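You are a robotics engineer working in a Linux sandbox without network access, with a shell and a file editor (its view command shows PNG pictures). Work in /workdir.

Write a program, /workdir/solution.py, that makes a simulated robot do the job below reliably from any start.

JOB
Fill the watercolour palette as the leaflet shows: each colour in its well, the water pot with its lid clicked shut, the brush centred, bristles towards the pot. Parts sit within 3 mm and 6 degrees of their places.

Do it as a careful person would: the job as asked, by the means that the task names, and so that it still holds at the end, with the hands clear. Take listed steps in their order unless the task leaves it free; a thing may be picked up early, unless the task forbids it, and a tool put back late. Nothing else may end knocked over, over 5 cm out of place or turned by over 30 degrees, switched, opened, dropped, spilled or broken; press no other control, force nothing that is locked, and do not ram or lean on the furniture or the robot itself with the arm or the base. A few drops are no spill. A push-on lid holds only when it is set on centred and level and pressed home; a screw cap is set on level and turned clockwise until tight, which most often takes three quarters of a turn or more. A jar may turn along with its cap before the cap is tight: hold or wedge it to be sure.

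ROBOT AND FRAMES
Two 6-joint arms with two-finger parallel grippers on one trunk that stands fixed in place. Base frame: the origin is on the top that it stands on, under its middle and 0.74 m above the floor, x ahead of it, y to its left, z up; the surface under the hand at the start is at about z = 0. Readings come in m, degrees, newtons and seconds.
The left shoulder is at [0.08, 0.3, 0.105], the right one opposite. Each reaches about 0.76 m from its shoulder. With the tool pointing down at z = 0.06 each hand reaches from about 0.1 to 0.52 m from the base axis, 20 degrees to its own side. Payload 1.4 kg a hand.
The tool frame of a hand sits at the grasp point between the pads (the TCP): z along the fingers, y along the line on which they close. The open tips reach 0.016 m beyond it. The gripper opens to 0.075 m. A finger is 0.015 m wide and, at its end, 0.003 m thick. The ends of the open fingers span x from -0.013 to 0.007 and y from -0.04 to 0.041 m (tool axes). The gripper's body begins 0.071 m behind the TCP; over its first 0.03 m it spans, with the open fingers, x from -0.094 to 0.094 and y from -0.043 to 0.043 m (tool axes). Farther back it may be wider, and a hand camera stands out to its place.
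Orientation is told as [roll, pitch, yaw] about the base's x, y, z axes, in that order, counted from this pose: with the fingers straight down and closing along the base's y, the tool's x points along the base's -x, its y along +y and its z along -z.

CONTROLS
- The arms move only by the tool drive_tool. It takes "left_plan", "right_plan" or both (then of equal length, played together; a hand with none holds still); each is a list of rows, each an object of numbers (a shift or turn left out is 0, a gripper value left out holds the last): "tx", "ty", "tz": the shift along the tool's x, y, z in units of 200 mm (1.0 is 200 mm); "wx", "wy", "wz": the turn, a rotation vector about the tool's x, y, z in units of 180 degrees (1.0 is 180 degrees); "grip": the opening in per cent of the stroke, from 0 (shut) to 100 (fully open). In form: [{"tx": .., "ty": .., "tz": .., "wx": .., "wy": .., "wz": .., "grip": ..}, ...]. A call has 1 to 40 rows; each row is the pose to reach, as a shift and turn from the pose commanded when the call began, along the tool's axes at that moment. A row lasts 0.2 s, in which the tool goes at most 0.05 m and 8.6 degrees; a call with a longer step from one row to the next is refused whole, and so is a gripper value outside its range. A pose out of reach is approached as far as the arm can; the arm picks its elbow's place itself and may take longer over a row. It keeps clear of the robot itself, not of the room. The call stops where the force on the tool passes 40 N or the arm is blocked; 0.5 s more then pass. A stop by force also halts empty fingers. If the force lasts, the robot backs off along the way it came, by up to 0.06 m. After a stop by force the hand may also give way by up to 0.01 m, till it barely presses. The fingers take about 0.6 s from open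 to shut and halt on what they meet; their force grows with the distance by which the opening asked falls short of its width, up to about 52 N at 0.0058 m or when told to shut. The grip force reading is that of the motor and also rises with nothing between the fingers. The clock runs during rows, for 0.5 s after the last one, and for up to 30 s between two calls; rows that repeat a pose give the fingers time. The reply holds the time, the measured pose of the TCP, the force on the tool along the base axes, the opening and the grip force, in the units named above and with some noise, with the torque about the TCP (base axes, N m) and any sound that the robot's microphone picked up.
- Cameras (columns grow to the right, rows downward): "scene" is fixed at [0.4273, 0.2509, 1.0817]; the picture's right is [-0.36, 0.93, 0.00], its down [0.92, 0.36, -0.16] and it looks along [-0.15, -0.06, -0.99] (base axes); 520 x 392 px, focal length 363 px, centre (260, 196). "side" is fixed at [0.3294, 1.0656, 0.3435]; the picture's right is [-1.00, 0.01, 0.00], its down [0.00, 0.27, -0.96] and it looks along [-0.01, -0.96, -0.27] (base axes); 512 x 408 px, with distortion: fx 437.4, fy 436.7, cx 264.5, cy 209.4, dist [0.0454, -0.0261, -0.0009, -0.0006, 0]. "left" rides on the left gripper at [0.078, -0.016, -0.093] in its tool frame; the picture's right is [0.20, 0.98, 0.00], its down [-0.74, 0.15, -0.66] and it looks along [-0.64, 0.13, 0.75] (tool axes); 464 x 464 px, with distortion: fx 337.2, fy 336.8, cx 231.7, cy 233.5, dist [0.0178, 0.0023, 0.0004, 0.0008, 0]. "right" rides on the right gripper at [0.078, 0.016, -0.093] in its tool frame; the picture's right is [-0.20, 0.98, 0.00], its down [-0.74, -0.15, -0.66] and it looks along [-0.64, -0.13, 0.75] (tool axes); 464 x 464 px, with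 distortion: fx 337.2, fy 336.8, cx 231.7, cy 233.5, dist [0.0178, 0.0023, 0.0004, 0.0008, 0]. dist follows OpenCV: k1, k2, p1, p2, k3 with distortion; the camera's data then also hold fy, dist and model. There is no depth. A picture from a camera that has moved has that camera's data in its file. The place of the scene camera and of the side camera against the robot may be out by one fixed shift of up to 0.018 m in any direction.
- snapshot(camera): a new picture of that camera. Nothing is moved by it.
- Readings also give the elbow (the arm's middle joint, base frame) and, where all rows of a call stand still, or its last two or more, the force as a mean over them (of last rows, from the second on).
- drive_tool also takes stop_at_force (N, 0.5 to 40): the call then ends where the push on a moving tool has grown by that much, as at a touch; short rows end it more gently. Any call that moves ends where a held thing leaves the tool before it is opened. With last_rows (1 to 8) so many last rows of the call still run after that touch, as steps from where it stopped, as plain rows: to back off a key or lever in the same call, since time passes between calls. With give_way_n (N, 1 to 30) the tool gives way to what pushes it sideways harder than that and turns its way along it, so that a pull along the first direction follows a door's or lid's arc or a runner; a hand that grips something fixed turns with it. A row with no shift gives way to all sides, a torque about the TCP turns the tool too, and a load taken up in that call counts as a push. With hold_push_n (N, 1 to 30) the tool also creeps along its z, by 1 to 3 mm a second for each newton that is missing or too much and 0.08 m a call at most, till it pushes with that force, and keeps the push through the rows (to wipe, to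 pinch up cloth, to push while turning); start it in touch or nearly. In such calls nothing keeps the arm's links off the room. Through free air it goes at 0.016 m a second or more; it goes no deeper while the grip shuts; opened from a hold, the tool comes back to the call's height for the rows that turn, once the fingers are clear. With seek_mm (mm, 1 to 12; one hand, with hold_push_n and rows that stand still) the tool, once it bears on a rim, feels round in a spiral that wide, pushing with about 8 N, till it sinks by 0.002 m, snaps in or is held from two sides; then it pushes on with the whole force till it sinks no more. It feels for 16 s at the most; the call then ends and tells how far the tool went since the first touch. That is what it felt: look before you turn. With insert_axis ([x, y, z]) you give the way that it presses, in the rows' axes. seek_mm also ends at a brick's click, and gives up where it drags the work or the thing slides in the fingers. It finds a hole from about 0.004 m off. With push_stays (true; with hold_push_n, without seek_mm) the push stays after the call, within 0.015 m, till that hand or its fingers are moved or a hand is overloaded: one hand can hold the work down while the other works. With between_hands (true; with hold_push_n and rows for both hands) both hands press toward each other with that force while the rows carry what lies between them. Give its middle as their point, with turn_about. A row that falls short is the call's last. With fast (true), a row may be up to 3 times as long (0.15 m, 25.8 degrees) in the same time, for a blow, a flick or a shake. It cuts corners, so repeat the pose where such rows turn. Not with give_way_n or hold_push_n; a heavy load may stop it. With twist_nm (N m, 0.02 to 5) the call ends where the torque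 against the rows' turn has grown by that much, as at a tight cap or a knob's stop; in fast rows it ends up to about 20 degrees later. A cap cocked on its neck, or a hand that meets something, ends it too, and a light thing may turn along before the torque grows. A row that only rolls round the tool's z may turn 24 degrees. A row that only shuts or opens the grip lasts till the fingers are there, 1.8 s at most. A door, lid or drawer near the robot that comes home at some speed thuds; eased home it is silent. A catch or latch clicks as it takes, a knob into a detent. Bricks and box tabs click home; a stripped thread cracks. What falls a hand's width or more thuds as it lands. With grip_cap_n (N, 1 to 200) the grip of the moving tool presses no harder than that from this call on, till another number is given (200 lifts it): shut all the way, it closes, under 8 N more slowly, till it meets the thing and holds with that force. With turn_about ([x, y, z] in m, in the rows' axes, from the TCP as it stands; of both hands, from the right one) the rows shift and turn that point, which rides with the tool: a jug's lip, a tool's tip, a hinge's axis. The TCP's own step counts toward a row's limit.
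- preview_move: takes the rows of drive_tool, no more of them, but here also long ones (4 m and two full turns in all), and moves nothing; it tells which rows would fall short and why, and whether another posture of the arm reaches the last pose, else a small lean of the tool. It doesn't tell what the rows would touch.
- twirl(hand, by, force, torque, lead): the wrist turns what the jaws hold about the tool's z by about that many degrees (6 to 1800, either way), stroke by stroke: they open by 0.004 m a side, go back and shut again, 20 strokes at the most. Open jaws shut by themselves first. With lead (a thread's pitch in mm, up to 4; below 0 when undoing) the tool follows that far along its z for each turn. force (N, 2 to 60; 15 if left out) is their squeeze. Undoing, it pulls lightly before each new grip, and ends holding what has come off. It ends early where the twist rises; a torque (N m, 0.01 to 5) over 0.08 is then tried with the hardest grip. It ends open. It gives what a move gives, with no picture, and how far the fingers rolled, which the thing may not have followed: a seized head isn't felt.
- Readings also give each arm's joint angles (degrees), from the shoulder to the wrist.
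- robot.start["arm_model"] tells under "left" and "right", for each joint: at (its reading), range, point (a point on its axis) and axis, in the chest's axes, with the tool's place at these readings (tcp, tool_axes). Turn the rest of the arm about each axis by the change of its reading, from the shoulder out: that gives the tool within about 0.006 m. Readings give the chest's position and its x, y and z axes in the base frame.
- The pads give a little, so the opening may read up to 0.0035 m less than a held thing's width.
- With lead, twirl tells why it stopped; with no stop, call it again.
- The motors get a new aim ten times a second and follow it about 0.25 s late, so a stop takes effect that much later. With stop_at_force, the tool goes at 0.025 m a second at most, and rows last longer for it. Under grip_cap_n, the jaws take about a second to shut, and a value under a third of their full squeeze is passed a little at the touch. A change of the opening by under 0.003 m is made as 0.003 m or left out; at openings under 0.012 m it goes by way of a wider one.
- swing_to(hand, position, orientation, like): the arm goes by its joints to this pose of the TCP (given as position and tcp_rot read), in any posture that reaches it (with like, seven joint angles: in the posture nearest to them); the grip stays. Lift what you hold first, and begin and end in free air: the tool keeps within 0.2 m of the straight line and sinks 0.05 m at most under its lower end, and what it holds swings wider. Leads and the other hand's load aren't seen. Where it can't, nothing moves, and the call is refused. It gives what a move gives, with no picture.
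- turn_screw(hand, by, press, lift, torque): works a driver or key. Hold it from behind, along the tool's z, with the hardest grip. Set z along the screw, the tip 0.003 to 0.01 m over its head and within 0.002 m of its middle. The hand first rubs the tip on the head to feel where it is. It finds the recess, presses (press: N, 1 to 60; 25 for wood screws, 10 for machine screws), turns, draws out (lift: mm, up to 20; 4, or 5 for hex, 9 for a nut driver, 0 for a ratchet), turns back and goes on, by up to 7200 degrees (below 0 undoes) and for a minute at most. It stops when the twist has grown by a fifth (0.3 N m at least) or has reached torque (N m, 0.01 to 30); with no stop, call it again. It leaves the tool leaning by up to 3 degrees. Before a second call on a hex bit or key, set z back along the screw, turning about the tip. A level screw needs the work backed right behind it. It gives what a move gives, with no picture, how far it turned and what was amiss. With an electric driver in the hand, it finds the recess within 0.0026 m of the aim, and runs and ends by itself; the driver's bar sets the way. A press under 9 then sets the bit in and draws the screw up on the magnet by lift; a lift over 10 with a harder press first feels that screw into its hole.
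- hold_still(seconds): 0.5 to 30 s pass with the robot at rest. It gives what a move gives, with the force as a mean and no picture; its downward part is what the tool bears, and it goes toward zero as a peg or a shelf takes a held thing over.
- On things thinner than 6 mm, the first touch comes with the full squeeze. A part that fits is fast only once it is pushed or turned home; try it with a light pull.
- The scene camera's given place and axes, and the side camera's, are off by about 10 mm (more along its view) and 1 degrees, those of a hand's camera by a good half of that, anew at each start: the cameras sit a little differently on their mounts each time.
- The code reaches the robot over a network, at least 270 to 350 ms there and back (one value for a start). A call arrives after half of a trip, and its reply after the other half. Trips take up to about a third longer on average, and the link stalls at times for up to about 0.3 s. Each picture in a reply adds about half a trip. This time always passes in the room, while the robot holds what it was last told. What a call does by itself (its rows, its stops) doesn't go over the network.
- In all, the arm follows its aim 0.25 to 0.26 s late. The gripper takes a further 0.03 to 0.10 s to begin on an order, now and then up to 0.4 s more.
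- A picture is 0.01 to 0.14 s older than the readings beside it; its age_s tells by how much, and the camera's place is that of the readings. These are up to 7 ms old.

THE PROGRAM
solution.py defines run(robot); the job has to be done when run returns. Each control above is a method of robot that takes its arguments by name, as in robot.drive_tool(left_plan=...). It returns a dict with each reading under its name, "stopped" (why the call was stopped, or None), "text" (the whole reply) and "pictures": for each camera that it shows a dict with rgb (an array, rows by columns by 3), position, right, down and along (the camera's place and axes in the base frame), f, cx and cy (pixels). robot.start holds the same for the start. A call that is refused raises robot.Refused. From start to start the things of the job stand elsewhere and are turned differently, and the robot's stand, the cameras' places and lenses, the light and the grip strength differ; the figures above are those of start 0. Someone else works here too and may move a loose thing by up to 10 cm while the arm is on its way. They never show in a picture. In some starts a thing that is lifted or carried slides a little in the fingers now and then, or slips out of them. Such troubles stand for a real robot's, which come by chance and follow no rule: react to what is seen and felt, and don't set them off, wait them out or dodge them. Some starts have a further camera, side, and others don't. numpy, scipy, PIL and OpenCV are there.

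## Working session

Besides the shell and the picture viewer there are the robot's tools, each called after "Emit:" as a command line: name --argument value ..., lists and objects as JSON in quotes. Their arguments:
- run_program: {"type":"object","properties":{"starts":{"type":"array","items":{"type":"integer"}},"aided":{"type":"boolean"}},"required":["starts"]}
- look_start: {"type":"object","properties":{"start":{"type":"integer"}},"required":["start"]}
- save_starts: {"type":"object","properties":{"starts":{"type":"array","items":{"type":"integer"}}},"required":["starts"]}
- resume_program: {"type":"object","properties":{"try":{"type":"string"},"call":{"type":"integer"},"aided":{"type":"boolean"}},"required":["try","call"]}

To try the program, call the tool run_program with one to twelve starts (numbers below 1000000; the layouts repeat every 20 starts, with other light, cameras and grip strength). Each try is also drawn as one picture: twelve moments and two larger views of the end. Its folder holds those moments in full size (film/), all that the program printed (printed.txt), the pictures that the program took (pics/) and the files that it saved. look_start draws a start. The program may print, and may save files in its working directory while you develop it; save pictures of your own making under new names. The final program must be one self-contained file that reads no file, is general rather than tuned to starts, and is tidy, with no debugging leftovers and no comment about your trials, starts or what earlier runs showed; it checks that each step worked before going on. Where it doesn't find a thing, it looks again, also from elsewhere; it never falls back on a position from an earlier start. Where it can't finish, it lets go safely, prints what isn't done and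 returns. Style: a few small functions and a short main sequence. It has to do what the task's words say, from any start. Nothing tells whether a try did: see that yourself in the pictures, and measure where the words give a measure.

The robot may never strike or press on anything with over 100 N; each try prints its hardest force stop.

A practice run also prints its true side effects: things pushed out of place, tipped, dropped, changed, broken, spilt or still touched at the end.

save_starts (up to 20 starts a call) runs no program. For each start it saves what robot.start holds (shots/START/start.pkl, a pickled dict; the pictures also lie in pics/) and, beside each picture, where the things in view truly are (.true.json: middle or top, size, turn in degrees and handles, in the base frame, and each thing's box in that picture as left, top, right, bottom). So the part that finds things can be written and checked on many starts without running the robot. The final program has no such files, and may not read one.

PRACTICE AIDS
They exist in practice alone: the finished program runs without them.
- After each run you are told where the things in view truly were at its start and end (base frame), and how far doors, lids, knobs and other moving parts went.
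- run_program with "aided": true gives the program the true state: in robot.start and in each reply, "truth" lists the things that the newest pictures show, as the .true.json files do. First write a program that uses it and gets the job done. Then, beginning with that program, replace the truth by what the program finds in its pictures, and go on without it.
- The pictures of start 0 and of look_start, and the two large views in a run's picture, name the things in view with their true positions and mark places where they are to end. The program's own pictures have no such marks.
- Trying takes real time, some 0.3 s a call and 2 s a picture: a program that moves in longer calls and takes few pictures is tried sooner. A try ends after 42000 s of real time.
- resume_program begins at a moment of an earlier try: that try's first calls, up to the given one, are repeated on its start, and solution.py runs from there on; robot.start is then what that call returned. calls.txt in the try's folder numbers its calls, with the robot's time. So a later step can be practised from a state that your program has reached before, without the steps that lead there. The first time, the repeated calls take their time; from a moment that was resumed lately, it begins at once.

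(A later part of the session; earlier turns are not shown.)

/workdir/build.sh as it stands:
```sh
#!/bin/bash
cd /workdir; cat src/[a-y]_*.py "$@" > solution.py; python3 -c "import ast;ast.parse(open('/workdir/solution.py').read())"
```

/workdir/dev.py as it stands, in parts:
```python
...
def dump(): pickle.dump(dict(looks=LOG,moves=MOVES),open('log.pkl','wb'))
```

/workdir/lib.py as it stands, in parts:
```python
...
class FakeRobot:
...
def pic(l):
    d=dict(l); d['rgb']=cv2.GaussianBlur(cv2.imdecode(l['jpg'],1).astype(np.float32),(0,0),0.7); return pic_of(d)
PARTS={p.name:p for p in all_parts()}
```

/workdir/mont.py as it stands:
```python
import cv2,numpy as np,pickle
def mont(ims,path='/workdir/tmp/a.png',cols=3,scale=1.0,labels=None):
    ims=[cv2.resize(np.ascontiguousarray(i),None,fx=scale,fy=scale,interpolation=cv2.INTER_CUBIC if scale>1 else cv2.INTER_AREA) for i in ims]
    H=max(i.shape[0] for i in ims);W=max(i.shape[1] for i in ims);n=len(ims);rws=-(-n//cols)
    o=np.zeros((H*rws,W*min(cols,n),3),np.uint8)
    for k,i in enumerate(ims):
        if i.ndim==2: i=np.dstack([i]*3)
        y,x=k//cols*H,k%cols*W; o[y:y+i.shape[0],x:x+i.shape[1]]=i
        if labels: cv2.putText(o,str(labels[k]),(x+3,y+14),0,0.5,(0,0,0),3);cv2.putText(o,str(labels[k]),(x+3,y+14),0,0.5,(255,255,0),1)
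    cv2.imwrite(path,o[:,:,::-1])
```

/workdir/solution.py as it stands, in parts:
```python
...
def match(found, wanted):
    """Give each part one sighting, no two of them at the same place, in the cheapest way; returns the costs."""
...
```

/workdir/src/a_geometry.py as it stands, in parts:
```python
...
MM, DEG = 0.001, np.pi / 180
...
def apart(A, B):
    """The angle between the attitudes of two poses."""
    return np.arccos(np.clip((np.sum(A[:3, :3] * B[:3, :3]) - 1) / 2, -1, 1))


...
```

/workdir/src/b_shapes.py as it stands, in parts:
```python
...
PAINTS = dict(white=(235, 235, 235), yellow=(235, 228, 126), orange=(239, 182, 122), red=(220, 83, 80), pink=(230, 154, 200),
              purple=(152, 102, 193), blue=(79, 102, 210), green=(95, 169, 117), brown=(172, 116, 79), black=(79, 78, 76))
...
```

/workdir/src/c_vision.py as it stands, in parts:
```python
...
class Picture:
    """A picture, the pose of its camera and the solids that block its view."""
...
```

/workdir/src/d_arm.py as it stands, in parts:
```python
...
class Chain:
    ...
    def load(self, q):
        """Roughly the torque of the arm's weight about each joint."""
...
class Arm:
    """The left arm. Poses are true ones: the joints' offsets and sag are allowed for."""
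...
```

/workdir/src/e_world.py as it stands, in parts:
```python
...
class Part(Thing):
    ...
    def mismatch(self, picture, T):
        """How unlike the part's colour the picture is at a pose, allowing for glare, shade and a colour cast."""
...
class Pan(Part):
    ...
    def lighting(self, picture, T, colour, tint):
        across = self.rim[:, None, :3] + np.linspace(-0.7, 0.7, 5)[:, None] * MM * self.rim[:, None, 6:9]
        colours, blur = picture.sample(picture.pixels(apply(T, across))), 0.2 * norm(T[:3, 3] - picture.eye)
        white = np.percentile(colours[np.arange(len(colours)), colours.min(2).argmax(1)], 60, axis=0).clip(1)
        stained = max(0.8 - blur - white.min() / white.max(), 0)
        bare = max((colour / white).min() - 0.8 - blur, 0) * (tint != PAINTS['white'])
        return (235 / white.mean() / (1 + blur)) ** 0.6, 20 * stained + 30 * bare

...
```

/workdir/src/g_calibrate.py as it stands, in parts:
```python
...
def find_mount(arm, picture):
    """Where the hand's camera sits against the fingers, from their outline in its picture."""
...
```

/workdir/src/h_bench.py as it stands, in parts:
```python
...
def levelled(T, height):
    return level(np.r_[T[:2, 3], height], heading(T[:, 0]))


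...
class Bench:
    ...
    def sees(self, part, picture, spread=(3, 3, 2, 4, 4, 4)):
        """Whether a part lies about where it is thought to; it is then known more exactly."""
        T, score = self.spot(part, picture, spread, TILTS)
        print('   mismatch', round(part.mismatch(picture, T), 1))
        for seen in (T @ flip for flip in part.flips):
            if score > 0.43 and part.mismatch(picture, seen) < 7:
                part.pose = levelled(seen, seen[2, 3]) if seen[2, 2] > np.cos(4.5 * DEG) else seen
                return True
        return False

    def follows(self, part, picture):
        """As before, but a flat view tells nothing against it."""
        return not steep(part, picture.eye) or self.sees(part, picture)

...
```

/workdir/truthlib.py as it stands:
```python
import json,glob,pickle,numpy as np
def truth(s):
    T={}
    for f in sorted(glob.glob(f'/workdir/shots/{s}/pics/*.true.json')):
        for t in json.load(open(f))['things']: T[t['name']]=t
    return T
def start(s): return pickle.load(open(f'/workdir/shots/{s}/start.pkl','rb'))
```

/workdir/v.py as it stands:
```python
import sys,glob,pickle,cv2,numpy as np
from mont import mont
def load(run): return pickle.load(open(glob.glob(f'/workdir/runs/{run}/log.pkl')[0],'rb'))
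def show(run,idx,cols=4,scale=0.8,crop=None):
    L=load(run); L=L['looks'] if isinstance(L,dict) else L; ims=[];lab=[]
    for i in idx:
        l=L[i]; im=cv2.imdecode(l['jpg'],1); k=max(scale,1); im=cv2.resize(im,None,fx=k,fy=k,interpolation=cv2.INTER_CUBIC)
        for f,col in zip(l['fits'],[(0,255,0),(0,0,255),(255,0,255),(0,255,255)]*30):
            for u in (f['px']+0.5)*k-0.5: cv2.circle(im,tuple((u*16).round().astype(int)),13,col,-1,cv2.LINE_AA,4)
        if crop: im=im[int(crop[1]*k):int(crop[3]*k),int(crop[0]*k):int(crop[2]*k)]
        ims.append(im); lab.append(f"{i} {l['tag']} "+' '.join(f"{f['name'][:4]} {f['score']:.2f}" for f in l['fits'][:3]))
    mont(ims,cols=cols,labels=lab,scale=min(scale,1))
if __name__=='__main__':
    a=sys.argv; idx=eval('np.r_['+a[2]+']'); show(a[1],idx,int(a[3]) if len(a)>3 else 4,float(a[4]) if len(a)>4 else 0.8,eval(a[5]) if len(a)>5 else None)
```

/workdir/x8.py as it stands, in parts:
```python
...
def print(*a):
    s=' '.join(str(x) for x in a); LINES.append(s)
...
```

```bash
cd /workdir && cat src/j_plan.py
```

```text
# ---------------------------------------------------------------- planning grasps
# A grasp is the part's pose in the tool's frame. Costs are in rough points of risk.

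TIP = np.array([0.5, 0, 16]) * MM
DETOUR, TOO_HARD = 25, 35
ASKEW = [(0, 0)] + [pair for degrees in (10, -10, 20, -20) for pair in ((degrees, 0), (0, degrees))]


def backed(T, distance):
    """A pose of the tool drawn back between upward and its own axis."""
    return shift(distance * unit(Z - T[:3, 2])) @ T


def cheapest(plans, costs):
    """The least total cost and its plan. A plan's costs come one by one, and only while they can still matter."""
    queue = [(0, index, plan, costs(plan)) for index, plan in enumerate(plans)]
    while queue and queue[0][0] < np.inf:
        total, index, plan, pending = queue[0]
        cost = next(pending, None)
        if cost is None:
            return total, plan
        heapq.heapreplace(queue, (total + cost, index, plan, pending))
    return np.inf, None


def strain(arm, poses, opening, solids):
    """A cost for poses of the tool that are near the joints' limits or near the solids."""
    if not all(arm.reaches(T) for T in poses):
        return np.inf
    gap = min(clearance(arm, T, opening, solids) for T in poses)
    _, _, elbow, _, _, roll = np.abs([arm.joints(T) for T in poses]).max(0) / DEG
    return np.inf if gap < -2 * MM else max(5 - gap / MM, 0) ** 2 / 2 + (roll / 80) ** 2 + max(elbow - 130, 0) / 3


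def cramp(arm, poses):
    """A cost for poses of the tool where the robot might halt it for being too near to its own body."""
    last = poses[-1]
    if arm.joints(last)[2] < ELBOW_FOLD - 3 * DEG and norm(last[:2, 3]) > 0.22:
        return 0
    if not arm.allows(poses):
        return np.inf
    return 0 if arm.allows(poses + [shift(-8 * MM * Z - 6 * MM * outward(last[:3, 3])) @ last]) else 15


def best_way_in(bench, part, grasp):
    """The cost of the easiest way into the part's place, and its poses along it in the palette's frame."""
    solids, opening = bench.solids(part), part.extent(grasp[1, :3]) + 7 * MM
    steepness = unit(apply(inv(grasp), bench.arm.mount[:3, 3]))[2]

    def costs(path):
        first, last = (bench.palette.pose @ T @ inv(grasp) for T in (path[0], path[-1]))
        failed = sum(norm(T[:3, 3] - path[0][:3, 3]) < MM for T in bench.ways_tried)
        pivoting = max(0.1 - abs(first[2, 1]), 0)
        yield 10 * (1 + first[2, 2]) + 3 * failed + 60 * pivoting + 60 * max(0.55 - steepness, 0)
        poses = [backed(first, 0.025), first, backed(last, 6 * MM)]
        yield strain(bench.arm, poses, opening, solids)
        yield cramp(bench.arm, poses)

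    return cheapest(part.paths if steepness > STEEP else [], costs)


def free_places(bench):
    """The roomiest places on the board within easy reach."""
    places = apply(bench.board.pose, grid(np.arange(-280, 281, 20), np.arange(-100, 101, 20), [0]) * MM)
    room = np.min([solid.distance(places + 8 * MM * Z) for solid in bench.solids(bench.board, bench.held)[1:]], 0)
    return places[np.argsort(0.2 * np.abs(norm(places - ARM_BASE, axis=1) - 0.35) - np.minimum(room, 0.07))[:30:6]]


def best_way_down(bench, part, grasp):
    """The cost of setting the part down so that it lies more as it should, and its pose there."""
    solids, others = bench.solids(part), bench.solids(part, bench.board)[1:]
    goal, outline, plans = bench.palette.pose @ part.place, wire(part.hulls[0], 12 * MM), []
    places = free_places(bench)
    for lean in range(-40, 41, 10):
        R, *near = (DOWN @ turn((lean + more) * DEG * Y) @ grasp[:3, :3] for more in (0, -12, 12))
        drop = part.extent(R[2]) / 2
        cost = DETOUR + abs(lean) / 5 + 12 * max(part.lands(other[2]) for other in near) + 300 * drop
        plans += [(cost, T @ pose(R, drop * Z)) for place in places for T in headings(place, 20)]

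    def costs(plan):
        cost, T = plan
        yield cost + 5 * min(apart(T, goal @ twin) for twin in part.twins[:2])
        points, poses = apply(T, outline), [backed(T @ inv(grasp), back) for back in (0.035, 0)]
        on_board = np.abs(apply(inv(bench.board.pose), points)[:, :2] / [0.315, 0.13]).max() < 1
        yield 0 if on_board and min(solid.distance(points).min() for solid in others) > 0.015 else np.inf
        yield strain(bench.arm, poses, part.extent(grasp[1, :3]) + 8 * MM, solids)
        yield cramp(bench.arm, poses)

    cost, plan = cheapest(plans, costs)
    return cost, plan and plan[1]


def grasp_for(part, closing, lean, yaw=0, tilt=0, shy=0):
    """The grasp of fingers that close one way and lean about it; they may stand askew, and shy of their full bite."""
    up, across = part.up(), part.closings()[closing]
    R = turn(np.radians([tilt, 0, yaw])) @ turn(lean * DEG * Y)
    lowest = ((FINGER[:3] * [MM, 0, MM] - TIP) @ R[2]).max() - abs(R[2, 1]) * part.extent(across) / 4
    down = part.bite - lowest + (5 - 5 * np.cos(lean * DEG) - shy) * MM
    tip = pose(np.c_[np.cross(up, across), across, -up] @ R, part.handle + (part.extent(up) / 2 - down) * up)
    return shift(TIP) @ inv(tip)


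def choose_grasp(bench, part):
    """The best way to take a part where it lies: the grasp to aim at, the one that it gives, and the opening."""
    solids, widths = bench.solids(part), [part.extent(across) / MM for across in part.closings()]

    @functools.cache
    def onward(way, closing, lean):
        return way(bench, part, grasp_for(part, closing, lean))[0]

    def shape(closing, lean, askew, shy, spare):
        aim = grasp_for(part, closing, lean, *askew, shy)
        return aim, grasp_for(part, closing, lean), min(part.extent(aim[1, :3]) + spare * MM, STROKE)

    def costs(plan):
        closing, lean, (yaw, tilt), shy, spare = plan
        shallow = shy + abs(tilt) * DEG * widths[closing] / 4
        yield abs(lean) / 5 + yaw ** 2 / 50 + abs(tilt) / 2.5 + 0.8 * shallow ** 2 + 60 / spare - 3
        way_in = onward(best_way_in, closing, lean)
        yield min(way_in, DETOUR)
        aim, _, opening = shape(*plan)
        poses = [backed(part.pose @ inv(aim), back) for back in (0.03, 0.01, 0)]
        yield strain(bench.arm, poses, opening, solids) + 4 * sum(apart(poses[-1], T) < 25 * DEG for T in bench.grasps_tried)
        if way_in > DETOUR:
            yield (way_in if way_in < TOO_HARD else onward(best_way_down, closing, lean)) - DETOUR
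        yield cramp(bench.arm, poses)

    cost, plan = cheapest(itertools.product(range(len(widths)), range(-70, 71, 5), ASKEW, (0, 3), (20, 14, 9)), costs)
    print('take', part.name, round(cost, 1), plan)
    if plan is None:
        raise Trouble(f'there is no way to take the {part.name}')
    return shape(*plan)
```

```bash
cd /workdir && cat src/k_handle.py; cat dev.py x8.py
```

```text
# ---------------------------------------------------------------- handling the parts

GRIP_FORCE = 15


def as_planned(planned, goal):
    """A pose that has been corrected by sight, as long as it is near the one that was found to be clear."""
    if norm(between(planned, goal) / np.repeat([15 * MM, 10 * DEG], 3)) > 1:
        raise Trouble('things lie otherwise than they seemed')
    return goal


def close_in(bench, part, aim, opening):
    """Bring the open fingers round a part, by sight as far as it shows well."""
    arm, planned = bench.arm, part.pose @ inv(aim)
    bench.grasps_tried.append(planned)
    bench.travel(backed(planned, 0.03), opening)
    bench.check_loose(part, arm.look())
    for distance in (0.008, 0, 0):
        arm.settle(backed(as_planned(planned, part.pose @ inv(aim)), distance))
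        bench.follows(part, arm.look())
        if norm(between(arm.tool, part.pose @ inv(aim))[:3]) < 1.6 * MM:
            break


def take(bench, part, roll):
    """Look at a part from above, grip it and lift it."""
    arm = bench.arm
    bench.check_loose(part, bench.view(part.pose[:3, 3], part.distance, roll, opening=55 * MM))
    aim, grasp, opening = choose_grasp(bench, part)
    close_in(bench, part, aim, opening)
    arm.grip(0, GRIP_FORCE)
    seen = inv(arm.tool) @ part.pose
    squared = turn(np.cross(seen[:3, :3] @ grasp[1, :3], Y)) @ seen[:3, :3]
    bench.held, bench.grasp = part, pose(squared, seen[:3, 3] - Y * apply(seen, part.handle)[1])
    bench.misses, arm.heard = 0, ''
    if not bench.feel_grip():
        arm.grip(opening)
    arm.glide([backed(arm.tool, 0.02)], 8 * MM)
    bench.check_held(part, arm.look())


def let_go(bench):
    arm = bench.arm
    arm.grip(arm.opening + 8 * MM)
    part = bench.release()
    arm.glide([backed(arm.tool, 0.012), backed(arm.tool, 0.03)], 6 * MM)
    return part


def insert(bench, part, path):
    """Carry the held part over its place, line it up by sight, lead it in and let go if it has gone down."""
    arm = bench.arm

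    def tool_at(T):
        return bench.palette.pose @ T @ inv(bench.grasp)

    planned = tool_at(path[0])
    bench.travel(backed(planned, 0.015))
    for _ in range(4):
        picture = arm.look()
        bench.check_held(part, picture)
        bench.check_palette(picture)
        if norm(between(bench.palette.pose @ path[0], part.pose)[:3] * [1, 1, 0.6]) < 1.3 * MM:
            break
        arm.settle(as_planned(planned, tool_at(path[0])))
    bench.ways_tried.append(path[0])
    bench.misses += 1
    arm.glide([tool_at(T) for T in path[1:]], 1.5 * MM)
    height = (arm.tool @ bench.grasp - bench.palette.pose @ part.place)[2, 3]
    print('   height', round(height / MM, 1))
    if height > part.depth:
        arm.glide([tool_at(path[0])], 3 * MM)
        raise Trouble(f'the {part.name} did not go in')
    let_go(bench)


def set_down(bench):
    """Put the held part on a free place, to be looked for and taken anew."""
    _, T = best_way_down(bench, bench.held, bench.grasp)
    if T is None:
        raise Trouble(f'there is no place to set the {bench.held.name} down')
    bench.travel(backed(T @ inv(bench.grasp), 0.02))
    bench.arm.glide([shift(height * MM * Z) @ T @ inv(bench.grasp) for height in (8, -1)], 3 * MM)
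    let_go(bench).lose()
    bench.unsure = True


def empty_hand(bench):
    """Set down whatever is still held, on the spot if there is no better place."""
    if bench.feel_grip() and not works(set_down, bench) and bench.feel_grip():
        tool = bench.arm.tool
        works(bench.arm.glide, [shift(-apply(tool @ bench.grasp, bench.held.hulls[0])[:, 2].min() * Z) @ tool], 3 * MM)
        let_go(bench).lose()


def sits(bench, part, picture):
    """Whether a picture shows the part in its place."""
    picture.blockers, part.pose = [], bench.palette.pose @ part.place
    if not steep(part, picture.eye) or picture.shows(apply(part.pose, part.hulls[0] / 2)).mean() < 0.7:
        return False
    bench.check_palette(picture)
    home = part.pose = bench.palette.pose @ part.place
    if not bench.sees(part, picture, (2, 2, 1.5, 4, 4, 3)):
        return False
    off = inv(home) @ part.pose
    print('home?', part.name, (between(home, part.pose) / np.repeat([MM, DEG], 3)).round(1))
    return norm(off[:2, 3]) < part.play and abs(off[2, 3]) < 3 * MM and part.axis @ off[:3, :3] @ part.axis > np.cos(5 * DEG)


def is_home(bench, part, picture):
    """Whether the part sits in its place, by this picture or else by one from above."""
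    return sits(bench, part, picture) or sits(bench, part, bench.view((bench.palette.pose @ part.place)[:3, 3], part.distance))


def press_home(bench, lid):
    """Press on the middle of the lid with the shut fingers, ever harder, until it is heard to snap."""
    arm, top, solids = bench.arm, apply(lid.pose, 6 * MM * Z), bench.solids(lid)

    def costs(T):
        yield abs(np.arccos(-T[2, 2]) / DEG - 8) / 5
        yield strain(arm, [backed(T, 0.03), T], 0, solids)

    stances = [pose(stance(top, lean, roll), top) @ shift(-TIP) for lean, roll in grid((1, 8, 16, 24), range(-90, 91, 30))]
    _, T = cheapest(stances, costs)
    if T is None:
        raise Trouble('the lid cannot be reached')
    bench.travel(backed(T, 0.03), 0)
    bench.check_loose(lid, arm.look())
    T = shift(apply(lid.pose, 6 * MM * Z) - top) @ T
    arm.settle(backed(T, 4 * MM))
    for force in range(8, 45, 5):
        pressing = works(arm.lean_on, T, TIP, force)
        lid.done = 'snap' in arm.heard
        print('press', force, arm.reply['left_ft_force'], arm.heard)
        if lid.done or not pressing or arm.reply['left_ft_force'][2] > 31:
            break
    arm.lean_on(T, TIP, 0)
    arm.glide([backed(T, 0.03)], 6 * MM)


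def next_to_take(bench, part):
    """A stray part that lies on the part's place, else the part itself."""
    place = apply(bench.palette.pose @ part.place, wire(part.hulls[0], 6 * MM))
    strays = [other for other in bench.parts if other is not part and not other.done]
    return next((other for other in strays if any(solid.distance(place).min() < 2 * MM for solid in other.solids())), part)


def attempt(bench, part, roll):
    """Take a part and put it in its place, or down where it is easier to take."""
    if not bench.held:
        take(bench, next_to_take(bench, part), roll)
    cost, path = best_way_in(bench, part, bench.grasp)
    print('way in', round(cost, 1))
    if bench.held is not part or cost + 15 * bench.misses > TOO_HARD:
        return set_down(bench)
    insert(bench, part, path)
    if not is_home(bench, part, bench.arm.look()):
        raise Trouble(f'the {part.name} does not sit in its place')
    part.done = not isinstance(part, Lid)
    for _ in range(2):
        if not part.done:
            press_home(bench, part)


def fit_in(bench, part):
    """Keep at a part until it is in its place, looking round anew whenever something has gone astray."""
    bench.grasps_tried, bench.ways_tried, searches = [], [], 0
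    for roll in (0, 70, -70) * 4:
        bench.feel_grip()
        if part.pose is None or bench.unsure:
            works(take_stock, bench)
        if part.pose is None:
            searches += 1
        else:
            works(attempt, bench, part, roll)
        if part.done or searches == 2:
            break
    works(empty_hand, bench)


def inspect(bench):
    """Look over the parts that were put in, and take note of any that are mixed up or no longer sit there."""
    *pans, pot, lid, brush = bench.parts
    picture = bench.view(apply(bench.palette.pose, np.mean(WELLS, 0) * MM), 0.18)
    bench.check_palette(picture)
    placed = [(pan, pan.pose) for pan in pans if pan.done]
    costs = [[pan.mismatch(picture, T) - 0.5 * (pan is other) for other, T in placed] for pan, _ in placed]
    print('colours', np.diag(costs).round(1))
    for (pan, _), index in zip(placed, linear_sum_assignment(np.reshape(costs, (len(placed),) * 2))[1]):
        pan.done, pan.pose = pan is placed[index][0], placed[index][1]
    for part in pans + [pot] * (not lid.done) + [brush]:
        part.done = part.done and is_home(bench, part, picture)


def works(step, *arguments):
    """Whether a step goes through without trouble."""
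    try:
        step(*arguments)
        return True
    except Trouble as trouble:
        print(f'{step.__name__}: {trouble}')
        return False


def fill(bench, parts, rounds):
    """Put parts in their places in their order, and go over them again until all are seen to sit there."""
    *_, pot, lid, _ = bench.parts
    for _ in range(rounds):
        for part in parts:
            if not part.done and (part is not lid or pot.done):
                fit_in(bench, part)
        if works(inspect, bench) and all(part.done for part in parts):
            break


def run(robot):
    bench = Bench(robot)
    if any(works(get_ready, bench) for _ in range(3)):
        fill(bench, bench.parts[:len(PAINTS)], 2)
        fill(bench, bench.parts, 3)
        works(bench.travel, ASIDE[1])
    missing = [part.name for part in bench.parts if not part.done]
    print(f'Not done: {", ".join(missing)}' if missing else 'The palette is filled.')


# ================= development only
import pickle, time
LOG=[]; TRUTH={}
def mmdeg(v): return (v*np.repeat([1000,57.296],3)).round(1)
np.set_printoptions(precision=1,suppress=True,linewidth=170)
_look=Arm.look
def look(arm):
    p=_look(arm)
    p.entry=dict(tag=sys._getframe(1).f_code.co_name,q=arm.angles,jpg=cv2.imencode('.png',p.raw)[1],pose=p.pose,focal=p.focal,centre=p.centre,distortion=p.distortion,opening=arm.opening,tool=arm.tool,fits=[],t=arm.reply['t'],truth=dict(TRUTH))
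    LOG.append(p.entry); return p
Arm.look=look
import sys
_init=Picture.__init__
def init(self,data): _init(self,data); self.raw=data['rgb']
Picture.__init__=init
_spot=Bench.spot
def spot(bench,thing,picture,*a,**k):
    before=thing.pose; T,sc=_spot(bench,thing,picture,*a,**k)
    if hasattr(picture,'entry'):
        rows,at,n=picture.trace(thing.outline,T); picture.entry['fits'].append(dict(name=thing.name,T=T,score=sc,px=at[picture.shows(apply(T,rows[:,:3]))],before=before))
    if VERBOSE: print(f'   #{len(LOG)-1} {sys._getframe(1).f_code.co_name} {thing.name} {sc:.2f}',mmdeg(between(before,T)) if before is not None else '', 'in palette' if hasattr(thing,"place") and norm(between(bench.palette.pose@thing.place,T)[:3])<0.03 else '',(between(bench.palette.pose@thing.place,T)[:3]*1000) if hasattr(thing,"place") and norm(between(bench.palette.pose@thing.place,T)[:3])<0.03 else '')
    return T,sc
Bench.spot=spot
VERBOSE=True
class Spy:
    def __init__(s,robot): s._r=robot; s.start=robot.start; s.Refused=robot.Refused; s.note(robot.start)
    def note(s,r):
        for t in r.get('truth') or []: TRUTH[t['name']]=t
    def __getattr__(s,name):
        f=getattr(s._r,name)
        def g(**k):
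            r=f(**k); s.note(r)
            if r.get('stopped'): print('   STOPPED',name,r['stopped'])
            if r.get('heard'): print('   SOUND',r['heard'],r['t'])
            if 'out of reach' in r['text']: print('   SHORT',[l for l in r['text'].split('\n') if 'out of reach' in l][0][:200])
            return r
        return g
def true_name(n): return {'water pot':'steel water pot','lid':'teal pot lid','brush':'wash brush'}.get(n,n.replace(' pan',' watercolour pan'))
def true_error(part):
    p,t=TRUTH['beech palette'],TRUTH[true_name(part.name)]
    P=level(np.r_[p['centre'][:2],0.029],p['yaw']*DEG)@part.place
    return (apply(inv(P),np.array(t['centre']))*1000).round(1),t['tilt'],(t['yaw']-p['yaw']+90)%180-90
MOVES=[]
_play=Arm.play
def play(arm,postures,*a,**k):
    q0=arm.angles; a0=arm.chain.inverse(arm.aim); tag=sys._getframe(1).f_code.co_name
    try: return _play(arm,postures,*a,**k)
    finally: MOVES.append(dict(tag=tag,q0=q0,a0=a0,postures=np.array(postures),q1=arm.angles,f=arm.reply['left_ft_force'],look=len(LOG),t=arm.reply['t'],opening=arm.opening))
Arm.play=play
def dump(): pickle.dump(dict(looks=LOG,moves=MOVES),open('log.pkl','wb'))
import builtins, traceback
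LINES=[]
def print(*a):
    s=' '.join(str(x) for x in a); LINES.append(s)
_run,_fit_in=run,fit_in
BENCH=[]
def fit_in(bench, part):
    BENCH[:]=[bench]
    _fit_in(bench, part)
    try: e=true_error(part)
    except KeyError: e=''
    print('==', part.name, part.done, 't', bench.arm.reply['t'], 'cpu', round(time.process_time()), e)
def run(robot):
    try: _run(Spy(robot))
    except Exception: print(traceback.format_exc())
    finally:
        dump(); open('log.txt','w').write('\n'.join(LINES)+'\n')
        builtins.print('\n'.join([l for l in LINES if not l.startswith(('   ','==','take','way in','home?','press','calib','palette','board','leaflet','offsets','stock','colours'))][-6:])[:700])
```

```bash
cd /workdir && cat t53.py lib.py s.py g.py w.py; ls runs | tail -30
```

```text
from lib import *
L=load('019_start27')
for i in (120,121,127,128,129,130,141,142,143,144,149,150,151,158):
    l=L['looks'][i]; p=pic(l); f=[f for f in l['fits'] if 'brown' in f['name']][0]; B=PARTS['brown pan']
    print(i,round(unit(apply(inv(f['T']),p.eye))[2],2),[round(B.mismatch(p,f['T']@F),1) for F in B.flips])
import glob,pickle,sys,time
from truthlib import *
from mont import mont
for f in sorted(glob.glob('/workdir/src/[a-y]_*.py')): exec(compile(open(f).read(),f,'exec'))
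np.set_printoptions(precision=2,suppress=True,linewidth=170)
class FakeRobot:
    def __init__(s,n): s.start=start(n)
def overlay(pic,items,crop=None,scale=2):
    im=cv2.resize(np.clip(pic.rgb,0,255).astype(np.uint8),None,fx=scale,fy=scale,interpolation=cv2.INTER_CUBIC)
    for outline,T,col in items:
        rows,at,n=pic.trace(outline,T); seen=pic.shows(apply(T,rows[:,:3]))
        for u in (at[seen]+0.5)*scale-0.5: cv2.circle(im,tuple((u*16).round().astype(int)),14,col,-1,cv2.LINE_AA,4)
    if crop is not None:
        c,h=crop; c=(np.clip(pic.pixels(c),h,np.array(pic.rgb.shape[1::-1])-h)*scale).astype(int); h=int(h*scale); im=im[c[1]-h:c[1]+h,c[0]-h:c[0]+h]
    return im
def pic_of(l):
    p=Picture.__new__(Picture); p.rgb=l['rgb'].astype(np.float32); p.focal=l['focal']; p.centre=l['centre']; p.distortion=np.array(l['distortion']); p.pose=l['pose']
    p.blockers=[]; p.hand=[Solid(apply(l['tool'],h)) for h in hand_hulls(l['opening'])]; return p
def mmdeg(v): return v*np.repeat([1000,57.296],3)
from v import load
def pic(l):
    d=dict(l); d['rgb']=cv2.GaussianBlur(cv2.imdecode(l['jpg'],1).astype(np.float32),(0,0),0.7); return pic_of(d)
PARTS={p.name:p for p in all_parts()}
import sys,glob,re,itertools
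for d in sorted(glob.glob(f'/workdir/runs/{sys.argv[1]}_start*'),key=lambda d:int(d.split('start')[1])):
    L=open(d+'/log.txt').read().split('\n'); out=[]; look=0
    for l in L:
        m=re.match(r'   #(\d+)',l)
        if m: look=m.group(1)
        if re.match(r'(\w+: |Traceback|Not done|The pal)',l): out.append((re.sub(r'\(left hand\)|; the commanded.*|attempt: (the )?| \(the readings.*','',l)[:70],look))
    print(d.split('/')[-1], ' | '.join(f"{k} #{g[0][1]}"+(f' x{len(g)}' if len(g)>1 else '') for k,g in ((k,list(g)) for k,g in itertools.groupby(out,key=lambda x:x[0]))))
import sys,re
run,lo,hi=sys.argv[1],int(sys.argv[2]),int(sys.argv[3]); look=0
for l in open(f'/workdir/runs/{run}/log.txt'):
    m=re.match(r'   #(\d+)',l)
    if m: look=int(m.group(1))
    if lo<=look<=hi and not l.startswith(('palette ','board ','leaflet ','calib','stock {}')): print(re.sub(r'\s+',' ',l.rstrip())[:150],end=' ' if False else '\n')
"""python3 w.py RUN 'start:look,...' cols scale [crop]"""
from v import *
import functools
load=functools.lru_cache(None)(load)
def tile(run,i,k,crop):
    l=load(run)['looks'][i]; im=cv2.imdecode(l['jpg'],1); im=cv2.resize(im,None,fx=k,fy=k,interpolation=cv2.INTER_CUBIC if k>1 else cv2.INTER_AREA)
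    for f,col in zip(l['fits'],[(0,255,0),(0,0,255),(255,0,255)]*30):
        for u in (f['px']+0.5)*k-0.5: cv2.circle(im,tuple((u*16).round().astype(int)),11,col,-1,cv2.LINE_AA,4)
    if crop: im=im[int(crop[1]*k):int(crop[3]*k),int(crop[0]*k):int(crop[2]*k)]
    return im,f"{run[9:]}:{i} {l['tag'][:6]} "+' '.join(f"{f['name'][:3]} {f['score']:.2f}" for f in l['fits'][:2])
if __name__=='__main__':
    a=sys.argv; crop=eval(a[5]) if len(a)>5 else None
    T=[tile(f'{a[1]}_start{x.split(":")[0]}',int(x.split(':')[1]),float(a[4]),crop) for x in a[2].split(',')]
    mont([t[0] for t in T],cols=int(a[3]),labels=[t[1] for t in T],scale=1)
016_start13
016_start14
016_start17
016_start19
016_start2
016_start3
016_start5
016_start6
016_start7
017_start14
018_start0
018_start11
018_start13
018_start14
018_start17
018_start3
018_start6
018_start7
019_start21
019_start24
019_start25
019_start27
019_start28
019_start29
019_start30
019_start31
019_start32
019_start35
019_start36
019_start38
```

```bash
cd /workdir && python3 t53.py; python3 w.py 019 '27:120,27:121,27:127,27:129,27:141,27:143,27:149,27:158' 4 0.75
```

```text
120 -0.63 [np.float64(1.7), np.float64(4.5)]
121 -0.14 [np.float64(1.1), np.float64(1.2)]
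127 -0.4 [np.float64(8.0), np.float64(3.6)]
128 0.54 [np.float64(6.2), np.float64(1.3)]
129 0.57 [np.float64(5.7), np.float64(1.5)]
130 0.59 [np.float64(6.9), np.float64(1.4)]
141 0.93 [np.float64(6.8), np.float64(0.5)]
142 0.87 [np.float64(6.2), np.float64(0.7)]
143 0.84 [np.float64(6.9), np.float64(1.3)]
144 0.81 [np.float64(6.7), np.float64(1.3)]
149 0.81 [np.float64(7.6), np.float64(0.5)]
150 0.82 [np.float64(7.3), np.float64(0.4)]
151 0.82 [np.float64(7.7), np.float64(0.4)]
158 0.79 [np.float64(7.6), np.float64(0.2)]
```

View /workdir/tmp/a.png

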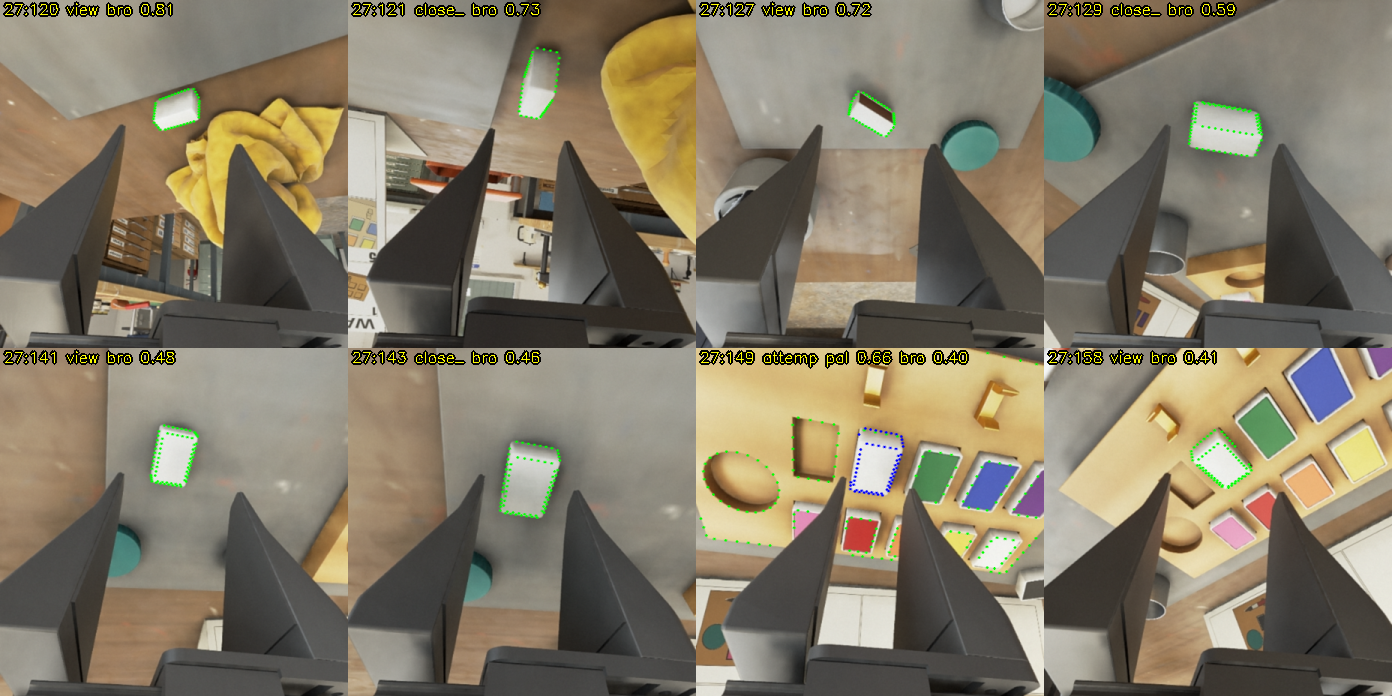

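```bash
cd /workdir && cat > t54.py <<'EOF'
from lib import *
import glob,collections
from multiprocessing import Pool
def job(d):
    run=d.split('/')[-1]; L=load(run); out=[]
    for i,l in enumerate(L['looks']):
        fs=[f for f in l['fits'] if f['name'].endswith(' pan') and f['score']>0.43 and f['name']!='white pan']
        if not fs or l['tag'] in ('take','insert'): continue
        p=pic(l)
        for f in fs:
            B=PARTS[f['name']]; m=[B.mismatch(p,f['T']@F) for F in B.flips]
            out.append((run,i,f['name'],round(f['T'][2,2],2),round(m[0],1),round(m[1],1),round(f['score'],2)))
    return out
if __name__=='__main__':
    R=sum(Pool(4).map(job,sorted(glob.glob('runs/01[89]_start*'))),[])
    pickle.dump(R,open('tmp/flip.pkl','wb'))
    R.sort(key=lambda r:r[5]-r[4])
    print(len(R))
    for r in R[:45]: print(*r)
EOF
nproc; time python3 t54.py
```

```text
2
1509
019_start27 526 brown pan 1.0 7.7 0.3 0.44
019_start27 174 brown pan 0.98 7.6 0.3 0.46
019_start27 495 brown pan 1.0 7.7 0.4 0.44
019_start28 33 yellow pan 1.0 7.6 0.6 0.65
019_start27 175 brown pan 0.98 7.4 0.5 0.46
018_start11 48 yellow pan 0.97 7.6 0.8 0.45
019_start27 141 brown pan 1.0 6.8 0.5 0.48
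019_start25 32 yellow pan 0.91 6.4 0.8 0.6
019_start27 143 brown pan 1.0 6.9 1.3 0.46
019_start27 130 brown pan 0.0 6.9 1.4 0.56
019_start27 142 brown pan 1.0 6.2 0.7 0.49
019_start27 144 brown pan 1.0 6.7 1.3 0.44
019_start27 128 brown pan 0.01 6.2 1.3 0.61
019_start27 177 brown pan 0.98 6.5 1.6 0.44
019_start30 39 yellow pan 1.0 6.9 2.1 0.58
019_start30 40 yellow pan 1.0 6.9 2.3 0.66
019_start27 127 brown pan -0.03 8.0 3.6 0.72
019_start27 129 brown pan 0.01 5.7 1.5 0.59
019_start21 34 yellow pan 1.0 5.5 2.6 0.71
019_start27 176 brown pan 0.98 4.2 1.5 0.48
019_start31 87 red pan 1.0 4.6 2.1 0.49
019_start31 60 yellow pan 1.0 4.6 2.6 0.58
018_start0 35 yellow pan 0.97 4.7 2.8 0.64
019_start30 41 yellow pan 1.0 5.1 3.8 0.68
018_start11 41 yellow pan 1.0 3.8 2.6 0.71
019_start28 116 black pan 1.0 2.2 1.2 0.71
018_start7 100 brown pan -0.04 0.9 0.9 0.91
018_start7 101 brown pan -0.04 1.0 1.0 0.9
019_start27 121 brown pan -0.01 1.1 1.2 0.73
019_start28 32 yellow pan 1.0 3.5 3.7 0.71
019_start30 42 yellow pan 1.0 4.2 4.4 0.64
018_start7 92 brown pan -0.02 1.8 2.1 0.76
018_start7 99 brown pan -0.04 0.5 0.8 0.92
019_start28 115 black pan 1.0 1.7 2.1 0.79
019_start28 114 black pan 1.0 1.2 2.4 0.84
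019_start31 139 brown pan 1.0 2.0 3.3 0.64
019_start31 140 brown pan 1.0 2.0 3.3 0.65
018_start11 134 brown pan 1.0 2.5 4.0 0.79
019_start28 67 pink pan 1.0 1.7 3.3 0.8
019_start30 93 green pan 1.0 1.7 3.3 0.72
018_start11 133 brown pan 1.0 2.4 4.0 0.81
019_start30 47 orange pan 1.0 2.2 4.0 0.75
019_start30 75 purple pan 1.0 1.7 3.5 0.69
019_start25 96 green pan 1.0 2.2 4.1 0.78
019_start28 40 orange pan 1.0 2.0 3.9 0.81
real	0m5.098s
user	0m8.798s
sys	0m1.036s
```

```bash
cd /workdir && python3 w.py 019 '28:31,28:32,28:33,25:32,30:39,31:87,28:116,21:34' 4 0.75
```

```text
(no output)
```

View /workdir/tmp/a.png

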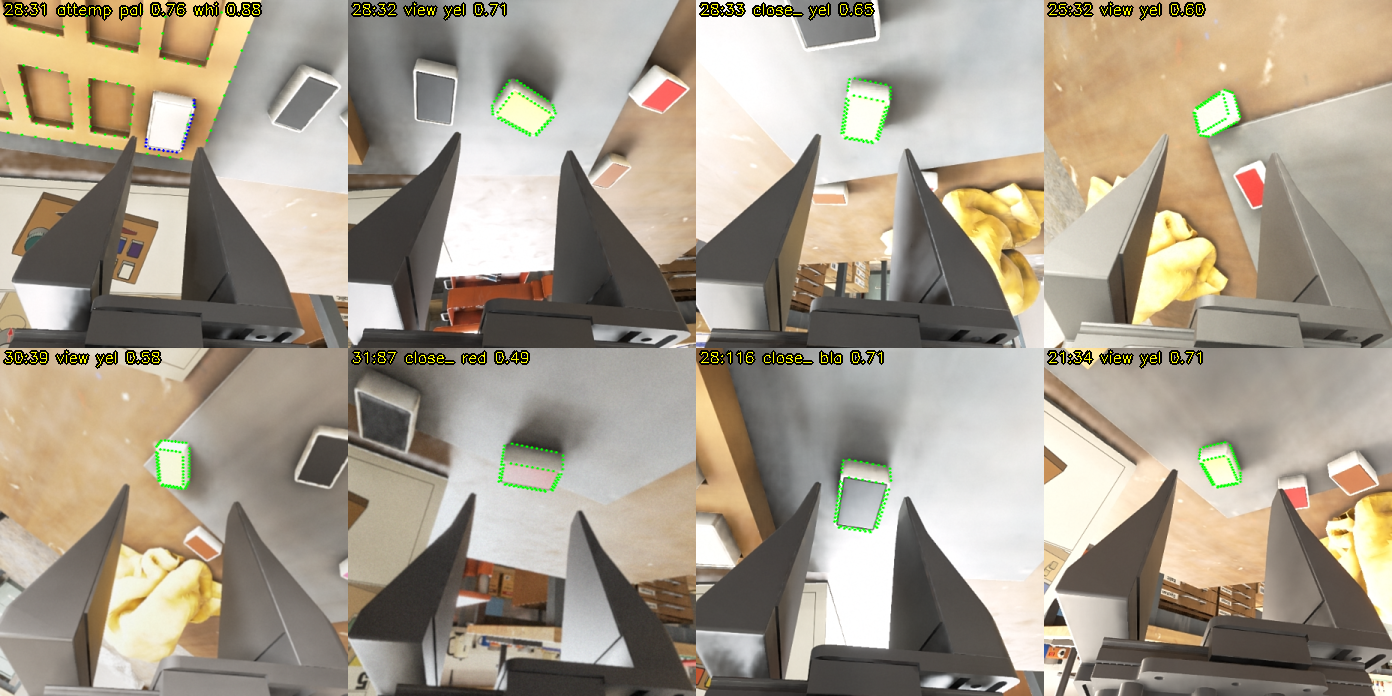

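```bash
cd /workdir && python3 - <<'EOF'
import re
p='src/e_world.py'; s=open(p).read()
s=s.replace("""        bare = max((colour / white).min() - 0.8 - blur, 0) * (tint != PAINTS['white'])
""","""        bare = max((colour / white).min() - 0.8 - blur, 0) * (tint not in (PAINTS['white'], PAINTS['yellow']))
""")
open(p,'w').write(s)
p='src/h_bench.py'; s=open(p).read()
old=s[s.index("        print('   mismatch'"):s.index("    def follows")]
new="""        T = min((T @ flip for flip in part.flips), key=lambda seen: part.mismatch(picture, seen) + apart(T, seen))
        print('   mismatch', round(part.mismatch(picture, T), 1))
        if score < 0.43 or part.mismatch(picture, T) > 7:
            return False
        part.pose = levelled(T, T[2, 3]) if T[2, 2] > np.cos(4.5 * DEG) else T
        return True

"""
s=s.replace(old,new)
open(p,'w').write(s)
EOF
python3 t54.py | head -24
```

```text
1509
019_start27 526 brown pan 1.0 7.7 0.3 0.44
019_start27 174 brown pan 0.98 7.6 0.3 0.46
019_start27 495 brown pan 1.0 7.7 0.4 0.44
019_start27 175 brown pan 0.98 7.4 0.5 0.46
019_start27 141 brown pan 1.0 6.8 0.5 0.48
019_start27 143 brown pan 1.0 6.9 1.3 0.46
019_start27 130 brown pan 0.0 6.9 1.4 0.56
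019_start27 142 brown pan 1.0 6.2 0.7 0.49
019_start27 144 brown pan 1.0 6.7 1.3 0.44
019_start27 128 brown pan 0.01 6.2 1.3 0.61
019_start27 177 brown pan 0.98 6.5 1.6 0.44
019_start27 127 brown pan -0.03 8.0 3.6 0.72
019_start27 129 brown pan 0.01 5.7 1.5 0.59
019_start27 176 brown pan 0.98 4.2 1.5 0.48
019_start31 87 red pan 1.0 4.6 2.1 0.49
019_start28 33 yellow pan 1.0 2.8 0.6 0.65
018_start11 48 yellow pan 0.97 2.8 0.8 0.45
019_start25 32 yellow pan 0.91 2.7 0.8 0.6
019_start28 116 black pan 1.0 2.2 1.2 0.71
019_start30 39 yellow pan 1.0 2.4 2.1 0.58
018_start7 100 brown pan -0.04 0.9 0.9 0.91
018_start7 101 brown pan -0.04 1.0 1.0 0.9
019_start30 40 yellow pan 1.0 2.3 2.3 0.66
```

```bash
cd /workdir && cp -r src old/src_019b && python3 - <<'EOF'
import re,glob
for p in glob.glob('src/*.py'):
    L=open(p).read().split('\n')
    for i,l in enumerate(L):
        if re.match(r"\s+print\((?!f')",l) and not l.endswith('# dev'): L[i]=l+'  # dev'
    open(p,'w').write('\n'.join(L))
open('build.sh','w').write('''#!/bin/bash
cd /workdir
if [ $# -gt 0 ]; then cat src/[a-y]_*.py "$@" > solution.py; else cat src/[a-y]_*.py | grep -v '# dev$' > solution.py; fi
python3 -c "import ast;ast.parse(open('/workdir/solution.py').read())"
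''')
EOF
grep -n "print" src/*.py; ./build.sh; python3 -m pyflakes solution.py; python3 -m pycodestyle --version; awk 'length>120' solution.py | wc -l; awk 'length>130' solution.py | wc -l
python3 - <<'EOF'
import ast,collections
src=open('/workdir/solution.py').read(); t=ast.parse(src)
uses=collections.Counter()
for n in ast.walk(t):
    if isinstance(n,ast.Name) and isinstance(n.ctx,ast.Load): uses[n.id]+=1
    if isinstance(n,ast.Attribute) and isinstance(n.ctx,ast.Load): uses[n.attr]+=1
for n in ast.walk(t):
    name=None
    if isinstance(n,(ast.FunctionDef,ast.ClassDef)): name=n.name
    if isinstance(n,ast.Name) and isinstance(n.ctx,ast.Store): name=n.id
    if isinstance(n,ast.Attribute) and isinstance(n.ctx,ast.Store): name=n.attr
    if name and not uses[name] and name not in('_','__init__'): print(name,n.lineno)
for f in ast.walk(t):
    if isinstance(f,ast.FunctionDef):
        st={n.id for n in ast.walk(f) if isinstance(n,ast.Name) and isinstance(n.ctx,ast.Store)}|{a.arg for a in f.args.args}
        ld={n.id for n in ast.walk(f) if isinstance(n,ast.Name) and isinstance(n.ctx,ast.Load)}
        u=st-ld-{'_','self'}
        if u: print(f.name,u)
        if f.end_lineno-f.lineno>24: print('long',f.name,f.end_lineno-f.lineno)
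EOF
```

```text
src/h_bench.py:84:        print('   mismatch', round(part.mismatch(picture, T), 1))  # dev
src/i_survey.py:27:        print('palette', score)  # dev
src/i_survey.py:43:        print(thing.name, score)  # dev
src/i_survey.py:60:        print('calibration view', score)  # dev
src/i_survey.py:67:    print('offsets', np.degrees(arm.offsets), error)  # dev
src/i_survey.py:176:    print('stock', {part.name: round(float(cost), 1) for part, cost in costs.items()})  # dev
src/j_plan.py:131:    print('take', part.name, round(cost, 1), plan)  # dev
src/k_handle.py:73:    print('   height', round(height / MM, 1))  # dev
src/k_handle.py:109:    print('home?', part.name, (between(home, part.pose) / np.repeat([MM, DEG], 3)).round(1))  # dev
src/k_handle.py:137:        print('press', force, arm.reply['left_ft_force'], arm.heard)  # dev
src/k_handle.py:156:    print('way in', round(cost, 1))  # dev
src/k_handle.py:191:    print('colours', np.diag(costs).round(1))  # dev
src/k_handle.py:204:        print(f'{step.__name__}: {trouble}')
src/k_handle.py:226:    print(f'Not done: {", ".join(missing)}' if missing else 'The palette is filled.')
30
4
run 1502
calibrate {'error'}
long take_stock 40
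choose_grasp {'cost'}
long choose_grasp 28
outline {'eye'}
outline {'eye'}
outline {'eye'}
lighting {'picture', 'tint', 'T', 'colour'}
look_from {'side'}
python3.13: No module named pyflakes
python3.13: No module named pycodestyle
```

```bash
cd /workdir && grep -h "^offsets" runs/01[6-9]*/log.txt | awk '{print $NF}' | sort -g | sed -n '1p;15p;$p'; cat > t55.py <<'EOF'
from lib import *
import os
out=[]
for n in sorted(int(x) for x in os.listdir('shots') if x.isdigit()):
    r=FakeRobot(n); a=Arm(r); m,sc=find_mount(a,Picture(r.start['pictures']['left'])); out.append((n,round(float(sc),2)))
print(out)
EOF
python3 t55.py; awk 'length>120{print FILENAME": "FNR": "length}' src/*.py
```

```text
0.0004889312935510457
0.0006355959726687943
0.0015763221541658702
[(0, 0.83), (1, 0.8), (2, 0.82), (3, 0.83), (4, 0.87), (5, 0.82), (6, 0.79), (7, 0.81), (8, 0.8), (9, 0.87), (10, 0.8), (11, 0.84), (12, 0.87), (13, 0.85), (14, 0.8), (15, 0.84), (16, 0.78), (17, 0.76), (18, 0.86), (19, 0.81), (20, 0.81), (21, 0.85), (22, 0.76), (23, 0.84), (24, 0.84), (25, 0.86), (26, 0.86), (27, 0.8), (28, 0.72), (29, 0.87), (30, 0.74), (31, 0.78), (32, 0.87), (33, 0.87), (34, 0.87), (35, 0.81), (36, 0.83), (37, 0.8), (38, 0.83), (39, 0.81), (40, 0.83), (41, 0.85), (42, 0.81), (43, 0.82), (44, 0.83), (45, 0.84), (46, 0.84), (47, 0.74), (48, 0.83), (49, 0.8), (50, 0.78), (51, 0.82), (52, 0.85), (53, 0.85), (54, 0.83), (55, 0.82), (56, 0.8), (57, 0.8), (58, 0.84), (59, 0.84)]
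src/b_shapes.py: 40: 125
src/b_shapes.py: 41: 122
src/b_shapes.py: 77: 130
src/c_vision.py: 51: 126
src/c_vision.py: 85: 125
src/c_vision.py: 125: 121
src/d_arm.py: 20: 121
src/d_arm.py: 89: 130
src/d_arm.py: 150: 121
src/d_arm.py: 173: 122
src/e_world.py: 11: 121
src/e_world.py: 75: 126
src/e_world.py: 166: 121
src/e_world.py: 175: 124
src/f_clear.py: 48: 132
src/f_clear.py: 86: 126
src/g_calibrate.py: 27: 131
src/h_bench.py: 33: 121
src/h_bench.py: 52: 121
src/h_bench.py: 61: 121
src/h_bench.py: 117: 123
src/i_survey.py: 13: 121
src/i_survey.py: 53: 129
src/i_survey.py: 58: 133
src/i_survey.py: 179: 137
src/j_plan.py: 125: 125
src/k_handle.py: 110: 125
src/k_handle.py: 115: 127
src/k_handle.py: 126: 123
src/k_handle.py: 148: 123
```

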